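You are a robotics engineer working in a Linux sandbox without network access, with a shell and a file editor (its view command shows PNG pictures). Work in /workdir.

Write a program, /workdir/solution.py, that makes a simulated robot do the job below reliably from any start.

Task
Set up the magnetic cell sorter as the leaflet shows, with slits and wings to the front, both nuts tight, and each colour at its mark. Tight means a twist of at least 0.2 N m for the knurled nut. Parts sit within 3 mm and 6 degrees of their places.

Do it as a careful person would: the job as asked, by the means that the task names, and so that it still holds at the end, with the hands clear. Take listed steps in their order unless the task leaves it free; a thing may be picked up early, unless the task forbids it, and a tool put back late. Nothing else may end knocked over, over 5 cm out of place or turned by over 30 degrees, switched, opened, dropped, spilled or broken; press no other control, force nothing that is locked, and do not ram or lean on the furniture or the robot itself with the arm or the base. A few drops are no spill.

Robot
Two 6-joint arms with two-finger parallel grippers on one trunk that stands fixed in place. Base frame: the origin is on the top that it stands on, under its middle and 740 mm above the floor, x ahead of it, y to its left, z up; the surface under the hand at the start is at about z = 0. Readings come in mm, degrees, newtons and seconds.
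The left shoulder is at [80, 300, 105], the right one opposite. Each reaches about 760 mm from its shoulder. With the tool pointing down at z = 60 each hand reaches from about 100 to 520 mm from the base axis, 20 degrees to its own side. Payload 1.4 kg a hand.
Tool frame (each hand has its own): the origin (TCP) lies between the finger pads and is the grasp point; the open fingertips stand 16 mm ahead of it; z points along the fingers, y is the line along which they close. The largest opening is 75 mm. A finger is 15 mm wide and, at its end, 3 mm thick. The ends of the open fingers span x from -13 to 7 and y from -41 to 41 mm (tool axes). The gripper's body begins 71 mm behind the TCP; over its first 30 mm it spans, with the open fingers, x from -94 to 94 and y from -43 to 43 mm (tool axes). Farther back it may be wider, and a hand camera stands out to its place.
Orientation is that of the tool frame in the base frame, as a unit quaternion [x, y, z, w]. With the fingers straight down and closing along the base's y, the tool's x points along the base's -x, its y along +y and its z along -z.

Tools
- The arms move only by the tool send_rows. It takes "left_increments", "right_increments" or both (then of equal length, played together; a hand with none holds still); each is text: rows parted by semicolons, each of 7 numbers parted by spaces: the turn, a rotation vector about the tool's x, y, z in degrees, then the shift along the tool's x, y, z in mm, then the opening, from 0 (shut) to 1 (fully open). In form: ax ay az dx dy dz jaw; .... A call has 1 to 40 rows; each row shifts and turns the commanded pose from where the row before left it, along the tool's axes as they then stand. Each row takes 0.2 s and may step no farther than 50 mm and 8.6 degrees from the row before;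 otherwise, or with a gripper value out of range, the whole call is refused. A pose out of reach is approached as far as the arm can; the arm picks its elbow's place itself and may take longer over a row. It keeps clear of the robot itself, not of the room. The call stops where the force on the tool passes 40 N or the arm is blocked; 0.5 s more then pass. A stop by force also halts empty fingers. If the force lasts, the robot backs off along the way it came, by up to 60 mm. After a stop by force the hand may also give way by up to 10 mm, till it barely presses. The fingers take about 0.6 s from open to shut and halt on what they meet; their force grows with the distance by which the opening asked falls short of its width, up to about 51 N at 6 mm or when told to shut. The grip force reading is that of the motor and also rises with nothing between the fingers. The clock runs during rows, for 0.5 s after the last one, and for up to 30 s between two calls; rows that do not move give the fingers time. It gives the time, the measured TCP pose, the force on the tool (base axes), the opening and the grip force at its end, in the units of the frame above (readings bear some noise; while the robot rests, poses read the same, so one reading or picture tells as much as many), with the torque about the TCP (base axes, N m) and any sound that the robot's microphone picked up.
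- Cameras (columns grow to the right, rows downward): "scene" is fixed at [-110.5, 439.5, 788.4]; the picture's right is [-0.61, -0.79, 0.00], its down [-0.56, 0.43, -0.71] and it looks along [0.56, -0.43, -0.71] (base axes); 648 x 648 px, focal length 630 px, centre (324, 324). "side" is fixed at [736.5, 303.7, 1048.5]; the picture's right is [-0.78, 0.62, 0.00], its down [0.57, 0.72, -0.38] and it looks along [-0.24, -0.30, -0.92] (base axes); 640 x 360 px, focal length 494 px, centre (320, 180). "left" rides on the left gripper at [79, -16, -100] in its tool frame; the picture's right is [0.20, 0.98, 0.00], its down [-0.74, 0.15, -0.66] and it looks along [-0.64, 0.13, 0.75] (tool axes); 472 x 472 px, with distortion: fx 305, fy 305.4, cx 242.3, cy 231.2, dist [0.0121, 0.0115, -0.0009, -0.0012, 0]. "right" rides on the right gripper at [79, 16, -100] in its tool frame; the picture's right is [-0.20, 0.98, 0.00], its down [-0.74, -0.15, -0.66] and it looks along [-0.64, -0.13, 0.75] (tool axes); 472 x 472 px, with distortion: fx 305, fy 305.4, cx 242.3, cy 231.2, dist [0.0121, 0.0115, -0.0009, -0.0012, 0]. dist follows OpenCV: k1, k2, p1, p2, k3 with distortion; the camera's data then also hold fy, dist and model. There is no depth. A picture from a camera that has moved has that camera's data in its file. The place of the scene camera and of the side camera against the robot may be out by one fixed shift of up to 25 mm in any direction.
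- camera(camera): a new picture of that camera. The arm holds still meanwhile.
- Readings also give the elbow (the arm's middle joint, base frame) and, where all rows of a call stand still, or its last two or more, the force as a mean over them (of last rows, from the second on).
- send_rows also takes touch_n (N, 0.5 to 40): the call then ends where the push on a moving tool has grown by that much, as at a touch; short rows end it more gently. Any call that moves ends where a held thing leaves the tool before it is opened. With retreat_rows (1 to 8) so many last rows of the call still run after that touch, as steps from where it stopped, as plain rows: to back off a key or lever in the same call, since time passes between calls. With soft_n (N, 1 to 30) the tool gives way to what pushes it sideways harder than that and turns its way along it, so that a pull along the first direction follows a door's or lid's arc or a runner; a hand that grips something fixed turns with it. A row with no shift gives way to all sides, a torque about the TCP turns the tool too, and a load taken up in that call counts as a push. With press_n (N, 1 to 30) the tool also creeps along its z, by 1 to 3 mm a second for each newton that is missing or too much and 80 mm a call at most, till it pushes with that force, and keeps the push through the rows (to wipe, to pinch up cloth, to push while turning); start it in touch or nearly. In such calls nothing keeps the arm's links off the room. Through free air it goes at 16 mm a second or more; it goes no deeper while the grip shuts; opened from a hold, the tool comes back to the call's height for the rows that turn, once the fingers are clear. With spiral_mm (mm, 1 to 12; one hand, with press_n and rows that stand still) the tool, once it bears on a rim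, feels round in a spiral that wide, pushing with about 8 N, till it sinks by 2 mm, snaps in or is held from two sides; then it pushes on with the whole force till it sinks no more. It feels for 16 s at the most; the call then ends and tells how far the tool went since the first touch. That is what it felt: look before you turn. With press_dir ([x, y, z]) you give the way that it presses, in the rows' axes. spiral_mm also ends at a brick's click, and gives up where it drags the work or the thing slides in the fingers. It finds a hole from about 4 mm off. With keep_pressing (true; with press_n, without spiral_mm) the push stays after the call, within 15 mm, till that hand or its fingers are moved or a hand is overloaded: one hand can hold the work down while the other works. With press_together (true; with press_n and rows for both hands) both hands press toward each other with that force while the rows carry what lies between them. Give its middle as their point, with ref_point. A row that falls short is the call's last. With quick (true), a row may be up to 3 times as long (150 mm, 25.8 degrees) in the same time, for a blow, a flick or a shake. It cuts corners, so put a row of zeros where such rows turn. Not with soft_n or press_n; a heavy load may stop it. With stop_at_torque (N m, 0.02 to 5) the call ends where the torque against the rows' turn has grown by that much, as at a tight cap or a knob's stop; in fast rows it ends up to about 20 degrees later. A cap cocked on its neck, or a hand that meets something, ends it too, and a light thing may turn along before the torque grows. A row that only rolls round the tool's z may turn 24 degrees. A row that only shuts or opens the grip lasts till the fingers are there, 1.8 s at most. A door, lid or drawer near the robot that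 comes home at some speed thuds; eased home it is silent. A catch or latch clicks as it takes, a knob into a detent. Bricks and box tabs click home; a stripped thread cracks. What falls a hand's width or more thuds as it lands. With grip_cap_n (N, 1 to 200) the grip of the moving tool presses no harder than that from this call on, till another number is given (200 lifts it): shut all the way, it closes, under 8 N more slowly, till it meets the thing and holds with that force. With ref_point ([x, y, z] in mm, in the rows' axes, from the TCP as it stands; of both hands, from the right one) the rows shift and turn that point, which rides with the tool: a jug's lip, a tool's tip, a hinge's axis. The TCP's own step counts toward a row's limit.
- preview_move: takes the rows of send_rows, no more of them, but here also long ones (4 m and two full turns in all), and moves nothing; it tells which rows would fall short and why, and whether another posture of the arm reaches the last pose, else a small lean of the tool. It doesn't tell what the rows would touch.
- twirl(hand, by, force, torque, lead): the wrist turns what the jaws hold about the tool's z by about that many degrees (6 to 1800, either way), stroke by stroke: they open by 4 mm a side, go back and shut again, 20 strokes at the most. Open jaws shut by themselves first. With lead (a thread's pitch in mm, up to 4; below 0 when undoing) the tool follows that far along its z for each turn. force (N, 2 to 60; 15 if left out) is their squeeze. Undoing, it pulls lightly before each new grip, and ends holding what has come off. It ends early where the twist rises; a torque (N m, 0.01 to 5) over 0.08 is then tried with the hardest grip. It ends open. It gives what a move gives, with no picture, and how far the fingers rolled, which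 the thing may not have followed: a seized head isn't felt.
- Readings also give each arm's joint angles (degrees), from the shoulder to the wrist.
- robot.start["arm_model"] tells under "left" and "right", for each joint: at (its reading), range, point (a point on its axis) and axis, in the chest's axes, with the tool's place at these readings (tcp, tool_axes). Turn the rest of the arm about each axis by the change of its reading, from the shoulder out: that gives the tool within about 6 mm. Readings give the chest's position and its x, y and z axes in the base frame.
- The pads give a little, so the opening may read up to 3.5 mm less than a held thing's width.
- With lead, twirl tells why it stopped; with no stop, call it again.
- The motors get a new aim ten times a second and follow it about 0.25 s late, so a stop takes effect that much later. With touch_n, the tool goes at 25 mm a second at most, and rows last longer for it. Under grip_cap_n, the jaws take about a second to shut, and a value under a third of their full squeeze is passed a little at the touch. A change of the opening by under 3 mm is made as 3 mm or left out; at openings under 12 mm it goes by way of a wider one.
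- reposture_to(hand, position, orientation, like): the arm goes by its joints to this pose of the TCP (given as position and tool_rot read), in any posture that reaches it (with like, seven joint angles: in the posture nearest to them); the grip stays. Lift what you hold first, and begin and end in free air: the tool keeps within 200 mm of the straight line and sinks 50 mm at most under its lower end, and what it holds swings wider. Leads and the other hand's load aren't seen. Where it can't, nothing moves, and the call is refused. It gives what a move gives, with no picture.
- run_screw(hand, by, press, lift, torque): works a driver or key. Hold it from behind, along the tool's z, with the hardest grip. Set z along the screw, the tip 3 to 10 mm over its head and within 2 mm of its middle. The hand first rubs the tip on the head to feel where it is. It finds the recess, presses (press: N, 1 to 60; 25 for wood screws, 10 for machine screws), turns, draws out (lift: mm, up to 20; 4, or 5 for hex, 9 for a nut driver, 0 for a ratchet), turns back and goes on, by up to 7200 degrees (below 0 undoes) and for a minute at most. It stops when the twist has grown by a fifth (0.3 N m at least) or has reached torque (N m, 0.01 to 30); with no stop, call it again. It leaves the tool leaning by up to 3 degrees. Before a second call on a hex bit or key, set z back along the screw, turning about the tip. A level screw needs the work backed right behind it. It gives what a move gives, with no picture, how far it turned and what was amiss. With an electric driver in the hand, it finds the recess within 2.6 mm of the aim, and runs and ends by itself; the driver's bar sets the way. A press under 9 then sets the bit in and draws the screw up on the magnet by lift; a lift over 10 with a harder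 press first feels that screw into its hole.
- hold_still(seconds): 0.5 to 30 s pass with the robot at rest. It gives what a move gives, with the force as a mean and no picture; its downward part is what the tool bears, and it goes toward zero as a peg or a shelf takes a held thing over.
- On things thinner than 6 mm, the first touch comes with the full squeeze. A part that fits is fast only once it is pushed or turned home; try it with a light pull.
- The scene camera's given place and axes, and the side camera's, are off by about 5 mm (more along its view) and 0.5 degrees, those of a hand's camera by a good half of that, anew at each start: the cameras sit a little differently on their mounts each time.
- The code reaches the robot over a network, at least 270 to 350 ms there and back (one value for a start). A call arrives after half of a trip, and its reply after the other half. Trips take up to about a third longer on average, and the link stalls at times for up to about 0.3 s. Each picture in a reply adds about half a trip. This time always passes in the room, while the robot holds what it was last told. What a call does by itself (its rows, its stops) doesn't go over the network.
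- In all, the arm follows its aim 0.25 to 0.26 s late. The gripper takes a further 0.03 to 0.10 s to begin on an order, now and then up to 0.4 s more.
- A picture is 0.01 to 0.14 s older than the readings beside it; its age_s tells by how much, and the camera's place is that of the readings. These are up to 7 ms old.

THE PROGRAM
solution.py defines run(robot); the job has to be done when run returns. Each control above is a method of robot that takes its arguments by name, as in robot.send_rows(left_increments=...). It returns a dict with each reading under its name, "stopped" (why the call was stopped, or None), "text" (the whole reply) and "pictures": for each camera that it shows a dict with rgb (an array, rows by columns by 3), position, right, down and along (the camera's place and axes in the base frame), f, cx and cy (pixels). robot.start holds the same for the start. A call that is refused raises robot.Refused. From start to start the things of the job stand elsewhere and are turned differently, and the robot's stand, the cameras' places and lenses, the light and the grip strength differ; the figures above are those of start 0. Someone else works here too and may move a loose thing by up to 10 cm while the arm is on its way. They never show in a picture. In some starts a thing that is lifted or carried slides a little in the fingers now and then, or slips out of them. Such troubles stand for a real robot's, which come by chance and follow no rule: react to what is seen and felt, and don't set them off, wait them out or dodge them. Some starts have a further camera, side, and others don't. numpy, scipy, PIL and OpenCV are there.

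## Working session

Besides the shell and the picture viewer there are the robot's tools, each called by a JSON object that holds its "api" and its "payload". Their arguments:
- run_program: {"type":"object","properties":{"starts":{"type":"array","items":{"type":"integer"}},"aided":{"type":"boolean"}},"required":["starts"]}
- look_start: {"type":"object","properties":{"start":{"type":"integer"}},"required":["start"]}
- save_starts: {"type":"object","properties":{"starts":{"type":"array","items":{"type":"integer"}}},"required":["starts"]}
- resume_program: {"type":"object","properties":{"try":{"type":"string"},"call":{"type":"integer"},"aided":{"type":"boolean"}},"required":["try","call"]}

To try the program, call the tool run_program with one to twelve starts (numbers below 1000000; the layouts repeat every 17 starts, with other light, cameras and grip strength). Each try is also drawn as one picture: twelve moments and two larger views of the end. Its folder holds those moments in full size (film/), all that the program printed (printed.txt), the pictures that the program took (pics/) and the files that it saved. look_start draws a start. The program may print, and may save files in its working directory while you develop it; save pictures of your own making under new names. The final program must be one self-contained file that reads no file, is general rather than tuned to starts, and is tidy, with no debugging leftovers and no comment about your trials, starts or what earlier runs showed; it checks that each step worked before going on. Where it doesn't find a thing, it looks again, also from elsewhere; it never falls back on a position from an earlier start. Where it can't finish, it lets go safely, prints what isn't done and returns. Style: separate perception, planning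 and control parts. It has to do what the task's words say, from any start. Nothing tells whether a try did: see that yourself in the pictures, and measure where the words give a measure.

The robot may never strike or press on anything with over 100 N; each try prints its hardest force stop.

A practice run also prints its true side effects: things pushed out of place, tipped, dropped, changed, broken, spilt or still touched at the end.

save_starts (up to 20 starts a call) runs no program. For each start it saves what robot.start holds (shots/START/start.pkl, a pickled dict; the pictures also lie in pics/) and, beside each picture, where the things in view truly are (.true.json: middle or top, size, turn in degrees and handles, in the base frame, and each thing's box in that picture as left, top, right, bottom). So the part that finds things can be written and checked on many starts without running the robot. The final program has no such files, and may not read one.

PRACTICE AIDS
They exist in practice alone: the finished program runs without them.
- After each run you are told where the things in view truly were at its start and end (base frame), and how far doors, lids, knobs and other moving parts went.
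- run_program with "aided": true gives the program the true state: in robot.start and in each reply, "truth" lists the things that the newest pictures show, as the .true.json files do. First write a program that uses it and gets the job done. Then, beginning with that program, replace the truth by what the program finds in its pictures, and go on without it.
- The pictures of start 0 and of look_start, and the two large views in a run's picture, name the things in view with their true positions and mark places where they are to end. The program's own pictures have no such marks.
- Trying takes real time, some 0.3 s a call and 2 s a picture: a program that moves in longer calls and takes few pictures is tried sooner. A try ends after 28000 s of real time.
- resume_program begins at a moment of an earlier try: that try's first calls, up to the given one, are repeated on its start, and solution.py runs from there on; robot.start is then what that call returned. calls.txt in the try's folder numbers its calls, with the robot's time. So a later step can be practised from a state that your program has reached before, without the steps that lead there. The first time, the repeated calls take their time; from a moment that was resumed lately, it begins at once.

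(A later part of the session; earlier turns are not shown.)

```bash
cd /workdir && ls src dev && wc -l src/*.py && cat src/p_job.py
```

```text
dev:
build.sh
cache
cache.py
cal1.py
cal2.py
cal_common.py
col.py
common.py
devlib.py
dims.py
dry.py
dryall.sh
e1.py
e2.py
e3.py
e4.py
e5.py
err1.py
err2.py
errdata.pkl
fing.py
fitkin.py
fr1.py
kit.py
kp.py
layouts.py
lg.sh
m1.py
m2.py
mont.py
off.py
overlay.py
plan.py
prior.py
rp.py
sub.py
sv.py
t1.py
t2.py
t_kin.py
tri.py
x1.py
x10.py
x11.py
x2.py
x3.py
x4.py
x5.py
x6.py
x7.py
x8.py
x9.py
zoom.py

src:
a_kin.py
b_shape.py
c_parts.py
d_picture.py
e_world.py
f_find.py
g_room.py
h_grips.py
i_rake.py
j_stand.py
k_vantage.py
m_drive.py
n_move.py
o_handle.py
p_job.py
   220 src/a_kin.py
   166 src/b_shape.py
   165 src/c_parts.py
   114 src/d_picture.py
   536 src/e_world.py
   393 src/f_find.py
   178 src/g_room.py
   251 src/h_grips.py
   127 src/i_rake.py
   276 src/j_stand.py
    62 src/k_vantage.py
   173 src/m_drive.py
   180 src/n_move.py
   332 src/o_handle.py
   282 src/p_job.py
  3455 total


# ------------------------------------------------------------------ the job

SUPPORTS = {"tube": "rack", "column": "bar", "strainer": "column"}


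class Job:
    """Takes the leaflet's steps in their order; each action is chosen afresh from what is known of the table."""

    MOST_STEPS, MOST_TROUBLES, MOST_ASIDES = 200, 10, 4

    def __init__(self, robot):
        self.world = World(robot.start)
        self.drive = Driver(robot, self.world)
        self.mover = Mover(self.drive)
        self.scout = Scout(self.mover)
        self.handler = Handler(self.scout)
        self.tightener = Tightener(self.handler)
        self.filled, self.tight, self.refused, self.asides = {}, set(), set(), Counter()
        self.fitness, self.arranged_for, self.checked = None, None, False

    # -- what is done, and what is next

    def open_slots(self):
        """The (kind, index) of the seats that are not done; of one kind, those farthest from the arms come first."""
        def distance(slot):
            place = planar(apply(self.world.stand.pose(), seat_on_stand(*slot)[:3, 3]))
            return min(abs(place - arm.root()) for arm in self.world.arms.values())

        slots = [(kind, i) for kind in ORDER for i in range(SEATS[kind])]
        slots = [s for s in slots if not self.occupant(s) or (s[0] == "nut" and self.occupant(s) not in self.tight)]
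        return sorted(slots, key=lambda s: (ORDER.index(s[0]), -distance(s) if self.world.stand.known else 0))

    def occupant(self, slot):
        thing = self.filled.get(slot)
        return thing if thing is not None and thing.seated else None

    def seat(self, slot):
        """The support of a slot, and the seat's pose on it."""
        kind, index = slot
        if kind not in SUPPORTS:
            return self.world.stand, seat_on_stand(*slot)
        below = SUPPORTS[kind], index if kind == "strainer" else 0
        return self.filled[below], inv(seat_on_stand(*below)) @ seat_on_stand(*slot)

    def suits(self, thing, slot):
        return thing.kind == slot[0] and not thing.seated and thing.colour in (None, self.world.stand.shape.order[slot[1]])

    def loose(self):
        return [t for t in self.world.known() if t.kind in ORDER and t.parent is None]

    def note_seated(self, thing, slot):
        self.filled = {s: t for s, t in self.filled.items() if t is not thing}
        self.filled[slot], thing.seated, thing.misses = thing, True, 0
        self.tight.discard(thing)

    # -- making room

    def rake(self, thing):
        pull = Raker(self.world, thing).best()
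        if pull:
            print(f"Drawing the {thing.name} nearer.")
            self.handler.rake(thing, pull)
            self.find(thing)
            start, end, now = (planar(T[:3, 3]) for T in (pull.track[0], pull.track[-1], thing.pose()))
            if abs(now - start) < 0.3 * abs(end - start):
                self.handler.blame()
        return pull is not None

    def set_aside(self, part, reserved, stand_at):
        """Move a loose part out of the reserved places, to where it can be taken when its turn comes."""
        world = self.world
        self.asides[part] += 1
        if self.asides[part] > self.MOST_ASIDES:
            return False
        gone = [t for t in self.loose() if ORDER.index(t.kind) < ORDER.index(part.kind)]
        later = Room(world, [part, world.stand, *gone], built(world, stand_at, part.kind))
        index = world.stand.shape.order.index(part.colour) if part.colour else 0
        planner = Planner(world, part, reserved=reserved, later=later)
        move = planner.first_takes and planner.detour(stand_at @ seat_on_stand(part.kind, index))
        if not move:
            return not planner.first_takes and self.rake(part)
        print(f"Setting the {part.name} aside.")
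        self.handler.pick(move.hand, part, move.grip)
        self.handler.lay(move.hand, part, move.goal)
        return True

    def arrange(self):
        """One action toward having all parts within reach and the stand where all its seats are; False if none is needed."""
        world = self.world
        for part in self.loose():
            if not Planner(world, part, [world.stand, *self.loose()]).first_takes and self.rake(part):
                return True
        self.fitness = self.fitness or Fitness(world)
        shift = StandPlanner(world, self.fitness).best()
        reserved = [(world.stand.shape, T) for tow in shift.tows for T in tow.track]
        if any(self.set_aside(part, reserved, shift.goal) for part in shift.in_the_way):
            return True
        if not shift.tows or not Room(world, [world.stand]).lets_pass(world.stand.shape, shift.tows[0].track):
            return False
        print("Moving the stand.")
        self.handler.tow(shift.tows[0])
        self.find(world.stand)
        return True

    def unblock(self, thing, goal):
        """Move what keeps a part from being taken to its seat, or draw the part nearer."""
        world = self.world
        if thing.parent is None and not Planner(world, thing).first_takes and self.rake(thing):
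            return True
        ends = np.array([thing.middle(), goal[:3, 3]])
        near = sorted((t for t in self.loose() if t is not thing), key=lambda t: t.shape.distance(apply(inv(t.pose()), ends)).min())
        for count in range(1, min(len(near), 4) + 1):
            planner = Planner(world, thing, near[:count])
            if planner.best(goal) or (thing.parent is None and not planner.first_takes and Raker(world, thing, planner.now).best()):
                zone = Shape()
                zone.drum(0, 0, 0, 1.0, 110.0)
                reserved = [(zone, pose(p=point * (1, 1, 0))) for point in (*ends, near[count - 1].middle())]
                return any(self.set_aside(part, reserved, world.stand.pose()) for part in near[count - 1::-1])
        return False

    # -- fitting parts

    def fetch(self, slot):
        """Take a part for a slot; where one grip does not do, lay it down to be taken again."""
        support, seat = self.seat(slot)
        goal, parts = support.pose() @ seat, [t for t in self.world.known() if self.suits(t, slot)]
        moves = [(Planner(self.world, part).best(goal), part) for part in parts]
        move, part = min(((m, p) for m, p in moves if m), key=lambda r: r[0].cost, default=(None, None))
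        if move is None:
            if not any(self.unblock(part, goal) for part in parts):
                raise Trouble(f"no {slot[0]} can be brought to its seat")
            return
        print(f"Taking the {part.name}." if move.final else f"Laying the {part.name} down for another grip.")
        self.handler.pick(move.hand, part, move.grip)
        if not move.final:
            self.handler.put_down(move.hand, part, move.support, move.goal)

    def deliver(self, hand, thing, slot):
        """Put the held part into its seat or, where that cannot be done from this grip, back."""
        support, seat = self.seat(slot)
        cost, turn = rate(self.world.arms[hand], thing.kind, support.pose() @ seat, Grips(inv(thing.local)[None], np.zeros(1)),
                          rise_for(thing.kind), Room(self.world), grace=3.0)
        if not self.suits(thing, slot) or not np.isfinite(cost[0]) or thing in self.refused:
            self.refused.discard(thing)
            print(f"Putting the {thing.name} back.")
            return self.stow(hand)
        if thing.kind == "nut":
            view = self.tightener.start(hand, thing, seat)
        else:
            view = self.handler.insert(hand, thing, support, seat, symmetries(thing.kind)[turn[0]], HANDLING[thing.kind].depth)
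        if view is None:
            self.refused.add(thing)
            raise Trouble(f"the {thing.name} does not go into its seat")
        self.note_seated(thing, slot)
        if not self.scout.confirm(thing, view):
            raise Missed(thing)

    def check(self):
        """Look the sorter over from several sides; what does not show in its seat is marked to be looked for."""
        views = list(self.scout.round_about(apply(self.world.stand.pose(), (0.0, 0.0, 110.0)), 240.0, 3, 100.0))
        for thing in self.filled.values():
            verdicts = [view.verdict.get(thing) for view in views]
            thing.misses = 3 if verdicts.count(False) > verdicts.count(True) else 0
        self.checked = True

    # -- when things go wrong

    def find(self, thing, near=None, guesses=()):
        if not self.scout.locate(thing, near, guesses):
            thing.misses = -3
            print(f"The {thing.name} does not show.")

    def let_go_of(self, hand, thing):
        """A part has slipped out: it may have fallen back to where it came from, or into its seat."""
        near, slots = thing.middle() * (1, 1, 0) + 15.0 * UP, [s for s in self.open_slots()[:1] if self.suits(thing, s)]
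        seats = [self.seat(slot) for slot in slots]
        thing.parent = thing.local = None
        self.handler.unload(hand)
        self.free(hand)
        self.find(thing, near, [thing.origin, *seats])
        if seats and thing.parent is seats[0][0]:
            self.note_seated(thing, slots[0])

    def free(self, hand):
        """Take a hand back into free air, with its fingers open unless they hold a part."""
        arm = self.world.arms[hand]
        if self.world.held_by(hand):
            up = [T for T in (shifted(arm.pose(), z * UP) for z in (50.0, 25.0)) if arm.kin.room(self.drive.joints(hand, T)) > 1.0]
            self.drive.line(hand, up[:1] or [arm.pose()])
            return
        self.handler.unload(hand)
        if self.drive.opening[hand] == 0.0:
            self.drive.jaws(hand, arm.width + 14.0)
        self.mover.withdraw(hand)

    def recover(self, trouble):
        print(f"Trouble: {trouble}.")
        self.handler.blame()
        for hand in HANDS:
            if self.mover.emptied(hand):
                self.let_go_of(hand, self.world.held_by(hand))
                return
        hand = self.mover.busy
        if hand:
            self.mover.wait(other_than(hand), self.world.arms[hand].true_joints()[None])
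            self.free(hand)
        suspect = trouble.thing if isinstance(trouble, Missed) else self.handler.touched
        if suspect is not None and not suspect.held:
            self.find(suspect)

    # -- the whole

    def step(self):
        """Do the next thing that the job needs; False when nothing is left."""
        world = self.world
        for thing in world.things:
            if (thing.misses >= 2 + thing.seated and not thing.held) or (not thing.known and thing.misses >= 0):
                self.find(thing)
        slots = self.open_slots()
        if not slots:
            done = self.checked
            if not done:
                self.check()
            return not done
        if not world.stand.known:
            raise Trouble("the stand does not show")
        self.checked, slot = False, slots[0]
        holding = [hand for hand in HANDS if world.held_by(hand)]
        if holding:
            self.deliver(holding[0], world.held_by(holding[0]), slot)
        elif self.occupant(slot):
            print("Tightening the nut.")
            self.tightener.tighten(self.occupant(slot), seat_on_stand(*slot))
            self.tight.add(self.occupant(slot))
        elif not any(t.seated for t in world.things) and not self.is_arranged():
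            self.arranged_for = None if self.arrange() else world.stand.pose()
        else:
            self.fetch(slot)
        return True

    def is_arranged(self):
        return self.arranged_for is not None and np.abs(untwist(inv(self.arranged_for) @ self.world.stand.pose())).max() < 8.0

    def work(self):
        troubles, trouble, left = 0, None, None
        for _ in range(self.MOST_STEPS):
            try:
                if trouble is not None:
                    self.recover(trouble)
                trouble = None
                if not self.step():
                    return
            except (Trouble, self.drive.robot.Refused) as error:
                trouble, count = error, len(self.open_slots())
                troubles, left = troubles + 1 if count == left else 1, count
                if troubles > self.MOST_TROUBLES:
                    print(f"Giving up: {error}.")
                    return

    def stow(self, hand):
        thing = self.world.held_by(hand)
        if thing is not None:
            self.handler.put_down(hand, thing, *thing.origin)

    def finish(self):
        """Put down what is held, take both hands clear, and tell what is not done."""
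        for hand, action in product(HANDS, (self.stow, self.mover.rest)):
            try:
                action(hand)
            except (Trouble, self.drive.robot.Refused) as error:
                print(f"Trouble: {error}.")
        left = [f"{kind} {index + 1}" for kind, index in self.open_slots()]
        print("Not done: " + ", ".join(left) + "." if left else "The sorter is set up.")


def run(robot):
    job = Job(robot)
    job.scout.survey()
    job.work()
    job.finish()
```

```bash
cd /workdir && cat src/o_handle.py
```

```text
# ------------------------------------------------------- control: handling parts

class Handler:
    """Picks parts up, lays them down, lowers them into their seats, and slides things along the table."""

    IN_HAND, SLID = (0.9, 0.3, 0.9, 0.4, 1.5, 0.4), (1.0, 0.2, 1.0, 0.3, 4.0, 0.3)
    OFFSETS = (0.0, 0.0, 1.5, -1.5, 1.3j, -1.3j)
    NO_FORCE, FINGERTIP = (np.zeros(3), np.zeros(3)), np.array([0.0, 0.0, 15.0])

    def __init__(self, scout):
        self.scout, self.mover, self.drive, self.world = scout, scout.mover, scout.drive, scout.world
        self.touched = self.attempt = None

    def blame(self):
        """Keep in mind that the last pose at which a hand went to work has not served."""
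        if self.attempt is not None:
            arm, tool = self.attempt
            arm.mishaps, self.attempt = np.concatenate([arm.mishaps, tool[None]]), None

    def expect(self, hand, thing):
        """Look at a thing that the hand is about to touch."""
        self.touched = thing
        thing.loosen(SEATED if thing.parent else resting(0.5, 0.3))
        witness = thing.lineage()[0] if thing.kind == "column" else thing
        if self.scout.look(hand).verdict.get(witness) is False:
            raise Missed(witness)

    def shut(self, hand, width, force):
        """Shut the fingers on something of this width."""
        for _ in range(3):
            found = self.drive.jaws(hand, 0.0, force)
            if found < width + 1.0:
                break
        if not -4.5 < found - width < 3.0:
            raise Trouble(f"the fingers met {found:.0f} mm in place of {width:.0f} mm")

    def grasp(self, hand, thing, grip, width, force, then=(), start=backed, spare=SPARE):
        """Look at a thing from close by, and grip it; `then` are the tool poses that will follow."""
        self.drive.opening[hand] = width + spare
        tool = thing.pose() @ grip
        self.attempt = self.world.arms[hand], tool
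        self.mover.approach(hand, [start(tool, Planner.HOVER), tool, *then])
        self.expect(hand, thing)
        tool = thing.pose() @ grip
        self.mover.line(hand, [start(tool, 15.0), tool])
        self.drive.settle(hand, tool, tries=3)
        if np.linalg.norm(self.drive.miss(hand, tool)[:3]) > 5.0:
            raise Trouble("the hand has met something on its way to the grip")
        self.shut(hand, width, force)

    def pick(self, hand, thing, grip):
        """Grip a part and lift it free; the fingers have set it straight between them."""
        arm, handling, lift = self.world.arms[hand], HANDLING[thing.kind], lift_for(thing)
        self.grasp(hand, thing, grip, handling.width, handling.force, [shifted(thing.pose() @ grip, lift * UP)])
        thing.origin = thing.parent, thing.local
        thing.hand_to(arm)
        L, point = thing.local, apply(inv(thing.local), (0.0, 0.0, 5.0))
        point *= (0, 0, 1) if thing.small else (1, 0, 1)
        axis = L[:3, 2] if thing.small else L[:3, 1]
        R = from_rotvec(np.degrees(np.cross(axis, unit(axis * ((1, 0, 1) if thing.small else (0, 1, 0)))))) @ L[:3, :3]
        if thing.kind == "column":
            R = R @ axis_rot(2, np.angle(planar(R[1]), deg=True) % COLUMN_FACET - COLUMN_FACET / 2)
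        thing.put(arm, pose(R, apply(L, point) * (1, 0, 1) - R @ point), self.IN_HAND)
        thing.seated, arm.load = False, handling.mass
        self.drive.force[hand] = 9.81 * handling.mass * UP, apply(thing.local, thing.shape.ball()[0])
        self.drive.relax(hand)
        self.mover.line(hand, [shifted(arm.pose(), lift * UP)])

    def remeasure(self, hand, thing, views):
        """Allow that a held part has slid, most likely down or round the grip; where no view shows it so, it has not."""
        belief, back, up = self.world.belief, adjoint(inv(thing.local)), self.world.arms[hand].pose()[2, :3]
        slid, before = np.diag(np.square(self.SLID)), belief.P.copy()
        slid[:3, :3] += np.outer(3.0 * up, 3.0 * up)
        belief.widen(thing.block, back @ slid @ back.T)
        with self.world.meanwhile():
            seen = [self.world.observe(view, [thing])[thing] for view in views]
        if not any(seen):
            belief.P = before

    def inspect(self, hand, thing, support=None):
        """Measure how a part lies in the fingers, and where its support is."""
        view = self.scout.look(hand)
        if not view.verdict.get(thing):
            self.remeasure(hand, thing, [view])
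        for link in support.lineage()[:1] if support else ():
            if view.verdict.get(link) is False:
                raise Missed(link)
        return view

    def second_opinion(self, hand, thing, view):
        """Have the other hand's camera look from the side at the held part and what lies under it."""
        foot = thing.pose()[:3, 3]
        sides = list(self.scout.round_about(foot, 200.0, 1, thing.shape.ball()[1], [unit(foot - view.T[:3, 3])]))
        self.remeasure(hand, thing, sides + [view])
        if sides:
            self.mover.rest(other_than(hand))

    def unload(self, hand):
        self.drive.force[hand], self.world.arms[hand].load = self.NO_FORCE, 0.0
        self.drive.relax(hand)

    def release(self, hand, thing, support, local, sigma):
        """Let go of a part that rests at a pose on a support, back off and look at it."""
        self.unload(hand)
        thing.put(support, local, sigma)
        self.drive.jaws(hand, HANDLING[thing.kind].width + 10.0)
        self.mover.check(hand, self.mover.withdraw(hand, [thing]))
        return self.scout.look(hand)

    def lay(self, hand, thing, place):
        """Set the held part down on the table."""
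        def tool(z):
            return shifted(place, z * UP) @ inv(thing.local)

        self.mover.approach(hand, [tool(Planner.LIFT), tool(0.0)])
        self.inspect(hand, thing)
        self.mover.line(hand, [tool(5.0)])
        self.drive.settle(hand, tool(5.0), thing.local[:3, 3], across=3.0, tries=3)
        self.mover.line(hand, [tool(-2.0)], Driver.CREEP)
        rest = shifted(place, (thing.pose() - place)[:3, 3] * (1, 1, 0))
        view = self.release(hand, thing, None, rest, resting(2.5, 2.0) if place[2, 2] > 0.7 else (3, 3, 0.5, 2, 2, 5))
        if not self.scout.confirm(thing, view):
            raise Missed(thing)

    def lower(self, hand, thing, place, depth):
        """Aim the held part just over the mouth of its place and lower it; gives whether it has come to rest there."""
        handling, above, corners = HANDLING[thing.kind], depth + 3.5, thing.shape.corners
        for z in (above, *np.arange(above - 9.0, 2.0, -10.0), -handling.push):
            tool = shifted(place, z * UP) @ inv(thing.local)
            self.mover.line(hand, [tool], Driver.SLOW if z == above else 3.0 if z > above - 12.0 else 6.0)
            if z == above:
                self.drive.settle(hand, tool, thing.local[:3, 3], handling.across, 1.2, handling.turn, 8)
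            height = (apply(thing.pose(), corners) - apply(place, corners))[:, 2].max()
            if z < above and height > max(z, 0.3) + 3.5:
                return False
        return height > -4.2

    def aims(self, hand, thing, support, seat, rise):
        """Poses at which to try the held part, each after a fresh look from above the seat."""
        arm = self.world.arms[hand]
        for attempt, offset in enumerate(self.OFFSETS):
            hover = shifted(support.pose() @ seat, rise * UP) @ inv(thing.local)
            if attempt == 0:
                self.attempt = arm, shifted(hover, -rise * UP)
                self.mover.approach(hand, [hover, shifted(hover, -rise * UP)])
            else:
                self.mover.line(hand, [shifted(arm.pose(), (hover - arm.pose())[2, 3] * UP), hover])
                thing.loosen(0.5 * np.array(self.IN_HAND))
            self.drive.settle(hand, hover, across=3.0, height=3.0, tries=2)
            view = self.inspect(hand, thing, support)
            if attempt == 1:
                self.second_opinion(hand, thing, view)
            ahead = planar(np.cross(UP, hover[:3, 1]))
            yield shifted(support.pose() @ seat, spatial(offset * ahead))

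    def insert(self, hand, thing, support, seat, turn, depth):
        """Put the held part, turned by one of its symmetries, into a seat; gives a view of it there, or None."""
        for place in self.aims(hand, thing, support, seat @ turn, depth + 12.0):
            if self.lower(hand, thing, place, depth):
                return self.release(hand, thing, support, seat, SEATED)
        self.mover.line(hand, [shifted(self.world.arms[hand].pose(), (depth + 12.0) * UP)])
        return None

    def put_down(self, hand, thing, support, local):
        """Put the held part on the table or into a holder."""
        if support is None:
            return self.lay(hand, thing, local)
        depth = apply(inv(local), support.shape.corners)[:, 2].max()
        if self.insert(hand, thing, support, local, np.eye(4), depth) is None:
            raise Trouble(f"the {thing.name} does not go into its holder")

    def drag(self, hand, tools):
        """Take the hand, and what it has hold of, along the table, making up for how far it trails."""
        self.mover.line(hand, tools[1:], 10.0)
        for _ in range(3):
            rest = self.drive.miss(hand, tools[-1])[:3] * (1, 1, 0)
            if np.linalg.norm(rest) > 6.0:
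                aim = self.drive.aim[hand]
                self.mover.check(hand, self.drive.send(hand, [shifted(aim, s * rest) for s in (0.25, 0.5, 0.75, 1.0)]))

    def tow(self, tow):
        """Pull the stand along by a post."""
        hand, stand, arm = tow.hand, self.world.stand, self.world.arms[tow.hand]
        grips = inv(tow.track[0]) @ tow.tools
        self.grasp(hand, stand, grips[0], 14.0, 200.0, tow.tools, lambda T, distance: T @ pose(p=(0, 0, -distance)), 26.0)
        track = stand.pose() @ inv(tow.track[0]) @ tow.track
        try:
            self.drag(hand, stand.pose() @ grips)
        finally:
            self.unload(hand)
            posts = carry(track, spatial(np.array([tow.post])))[:, 0]
            k = np.linalg.norm((posts - arm.pose()[:3, 3])[:, :2], axis=1).argmin()
            stand.put(None, shifted(track[k], (arm.pose()[:3, 3] - posts[k]) * (1, 1, 0)), resting(12.0, 7.0))
        self.drive.jaws(hand, 45.0)
        self.mover.line(hand, [arm.pose() @ pose(p=(0, 0, -Planner.HOVER))])

    def lay_fingers_on(self, hand, thing, pull):
        """Bring the shut fingers down over a part and press on it; gives the poses of the pull as it now must go."""
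        drive, arm = self.drive, self.world.arms[hand]
        drive.opening[hand], self.attempt = 0.0, (arm, pull.tools[0])
        self.mover.approach(hand, [shifted(pull.tools[0], Raker.HOVER * UP), *pull.tools])
        self.expect(hand, thing)
        moved = (thing.pose() - pull.track[0])[:3, 3] * (1, 1, 0)
        tools = next((T for T in (shifted(pull.tools, share * moved) for share in (1.0, 0.5))
                      if arm.kin.room(drive.joints(hand, T[0]) + arm.kin.STRETCH) > 0.0), pull.tools)
        self.mover.line(hand, [shifted(tools[0], 5.0 * UP)])
        drive.settle(hand, shifted(tools[0], 5.0 * UP), self.FINGERTIP, 2.0, 4.0, 3.0, 3)
        self.mover.line(hand, [shifted(tools[0], -5.0 * UP)], Driver.CREEP)
        push = 2.0 + 14.0 * HANDLING[thing.kind].mass
        drive.force[hand], arm.load = (-push * UP, self.FINGERTIP), -push / 9.81
        drive.relax(hand)
        drive.force[hand] = push * (0.5 * unit((tools[1] - tools[0])[:3, 3]) - UP), self.FINGERTIP
        return tools

    def scrape(self, hand, thing, pull):
        """Draw a part along under the shut fingers, step by step, for as long as it follows them."""
        tools, arm = self.lay_fingers_on(hand, thing, pull), self.world.arms[hand]
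        ahead = 12.0 * unit((tools[1] - tools[0])[:3, 3]) - 8.0 * UP
        for tool, move in zip(tools[1:], pull.track[1:] @ inv(pull.track[:-1])):
            self.mover.line(hand, [tool], 7.0)
            before = thing.pose()
            thing.put(None, move @ before, resting(4.0, 4.0))
            if self.scout.look(hand).verdict.get(thing) is False:
                thing.put(None, before, resting(8.0, 5.0))
                break
            if thing.shape.distance(apply(inv(thing.pose()), apply(arm.pose(), self.FINGERTIP) + ahead)) > 3.0:
                break
        self.unload(hand)

    def rake(self, thing, pull):
        """Draw a far part nearer along the table."""
        hand, handling = pull.hand, HANDLING[thing.kind]
        if pull.gripped:
            grips = inv(pull.track[0]) @ pull.tools
            self.grasp(hand, thing, grips[0], handling.width, handling.force, pull.tools)
            self.drag(hand, thing.pose() @ grips)
            self.unload(hand)
            self.drive.jaws(hand, handling.width + 14.0)
            thing.put(None, pull.track[-1], resting(12.0, 7.0))
        else:
            self.scrape(hand, thing, pull)
            thing.loosen(resting(3.0, 2.0))
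        self.mover.line(hand, [shifted(self.world.arms[hand].pose(), 45.0 * UP)])


class Tightener:
    """Starts the nuts on their posts, runs them down stroke by stroke and tightens them."""

    PITCH, HOME, TORQUE, LEAST_TORQUE = 1.25, POST_SHOULDER + BAR_TOP, 0.55, 0.36

    def __init__(self, handler):
        self.handler, self.scout, self.mover = handler, handler.scout, handler.mover
        self.drive, self.world = handler.drive, handler.world

    def swing(self, hand, place, grip, first, last, pace=Driver.FAST):
        headings = np.linspace(first, last, 2 + int(abs(last - first) / 11.0))[1:]
        self.mover.line(hand, turned_about(place, grip, headings), pace)

    def start(self, hand, nut, seat):
        """Set the held nut on its post and turn it, under a light push, till it has sunk onto the thread.

        Gives a view of it there, or None.
        """
        world, drive, arm = self.world, self.drive, self.world.arms[hand]
        top = apply(world.stand.pose(), seat[:3, 3])
        first, last = longest_stroke(arm, top, inv(nut.local), Room(world, [world.bar]))
        if first == last:
            return None
        turned = inv(world.stand.pose()) @ turned_about(top, inv(nut.local), first) @ nut.local
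        for place in self.handler.aims(hand, nut, world.stand, turned, rise_for("nut")):
            grip, point, top = inv(nut.local), nut.local[:3, 3], place[:3, 3]
            over = turned_about(top + (POST_TOP + 3.0 - NUT_START) * UP, grip, first)
            self.mover.line(hand, [over])
            drive.settle(hand, over, point, 0.5, 1.2, 1.0, 8)
            self.mover.line(hand, [turned_about(top - UP, grip, first)], 3.0)
            carrying, drive.force[hand] = drive.force[hand], (-2.0 * UP, point)
            for ends in ((first, last), (last, first), (first, last)):
                self.swing(hand, top - UP, grip, *ends, 30.0)
                if ends[1] == last and nut.pose()[2, 3] < top[2] + 2.1:
                    return self.handler.release(hand, nut, world.stand, seat, (0.2, 0.2, 1.0, 0.5, 0.5, 0.1))
            drive.force[hand] = carrying
        self.mover.line(hand, [shifted(arm.pose(), rise_for("nut") * UP)])
        return None

    def torque(self, hand):
        return self.drive.reply[hand + "_torque"][2]

    def wrench(self, hand, place, grip, first, last):
        """Turn in small steps till the twist is high enough; gives whether it has become so."""
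        torques, heading = [0.0], first
        while heading > last + 3.0:
            heading = max(heading - (7.0 if torques[-1] > 0.18 else 16.0), last)
            self.mover.line(hand, [turned_about(place, grip, heading)], 20.0)
            torques.append(self.torque(hand))
            if np.mean(torques[-2:]) > self.TORQUE or (len(torques) > 6 and min(torques[-6:]) > self.LEAST_TORQUE):
                return True
        return False

    def tighten(self, nut, seat):
        """Run a started nut down and tighten it."""
        world, drive, width = self.world, self.drive, HANDLING["nut"].width
        hand, grip, first, last = best_stroke(world, nut)
        point, heights, tight = inv(grip)[:3, 3], [], False
        per_turn = int(np.ceil(360.0 / max(first - last, 10.0)))
        drive.opening[hand] = width + 12.0
        stroke = turned_about(nut.pose()[:3, 3], grip, np.linspace(first, last, 5))
        self.mover.approach(hand, [shifted(stroke[0], rise_for("nut") * UP), *stroke])
        self.handler.expect(hand, nut)
        while not tight and len(heights) < 10 * per_turn:
            place = apply(world.stand.pose(), (*seat[:2, 3], max(nut.local[2, 3], self.HOME)))
            if heights:
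                self.swing(hand, place, grip, last, first)
            else:
                self.mover.line(hand, [turned_about(place, grip, first)])
            drive.settle(hand, turned_about(place, grip, first), point, 1.0, 1.2, 2.0, 4)
            heights.append(nut.local[2, 3])
            snug = heights[-1] < self.HOME + 0.5 or (len(heights) > per_turn and heights[-1 - per_turn] - heights[-1] < 0.35)
            self.handler.shut(hand, width, 200.0 if snug else 20.0)
            drive.force[hand] = -(1.5 if heights[-1] > NUT_START - 1.5 else 0.0) * UP, point
            if snug:
                tight = self.wrench(hand, place, grip, first, last)
            else:
                self.swing(hand, place - 0.4 * UP, grip, first, last)
            self.handler.unload(hand)
            drive.jaws(hand, width + 12.0)
            nut.loosen((0, 0, 0.6, 0, 0, 0))
            self.scout.look(hand)
        self.mover.check(hand, self.mover.withdraw(hand, [nut]))
        if not tight or nut.local[2, 3] > self.HOME + 2.5:
            raise Trouble("the nut does not run down")
```

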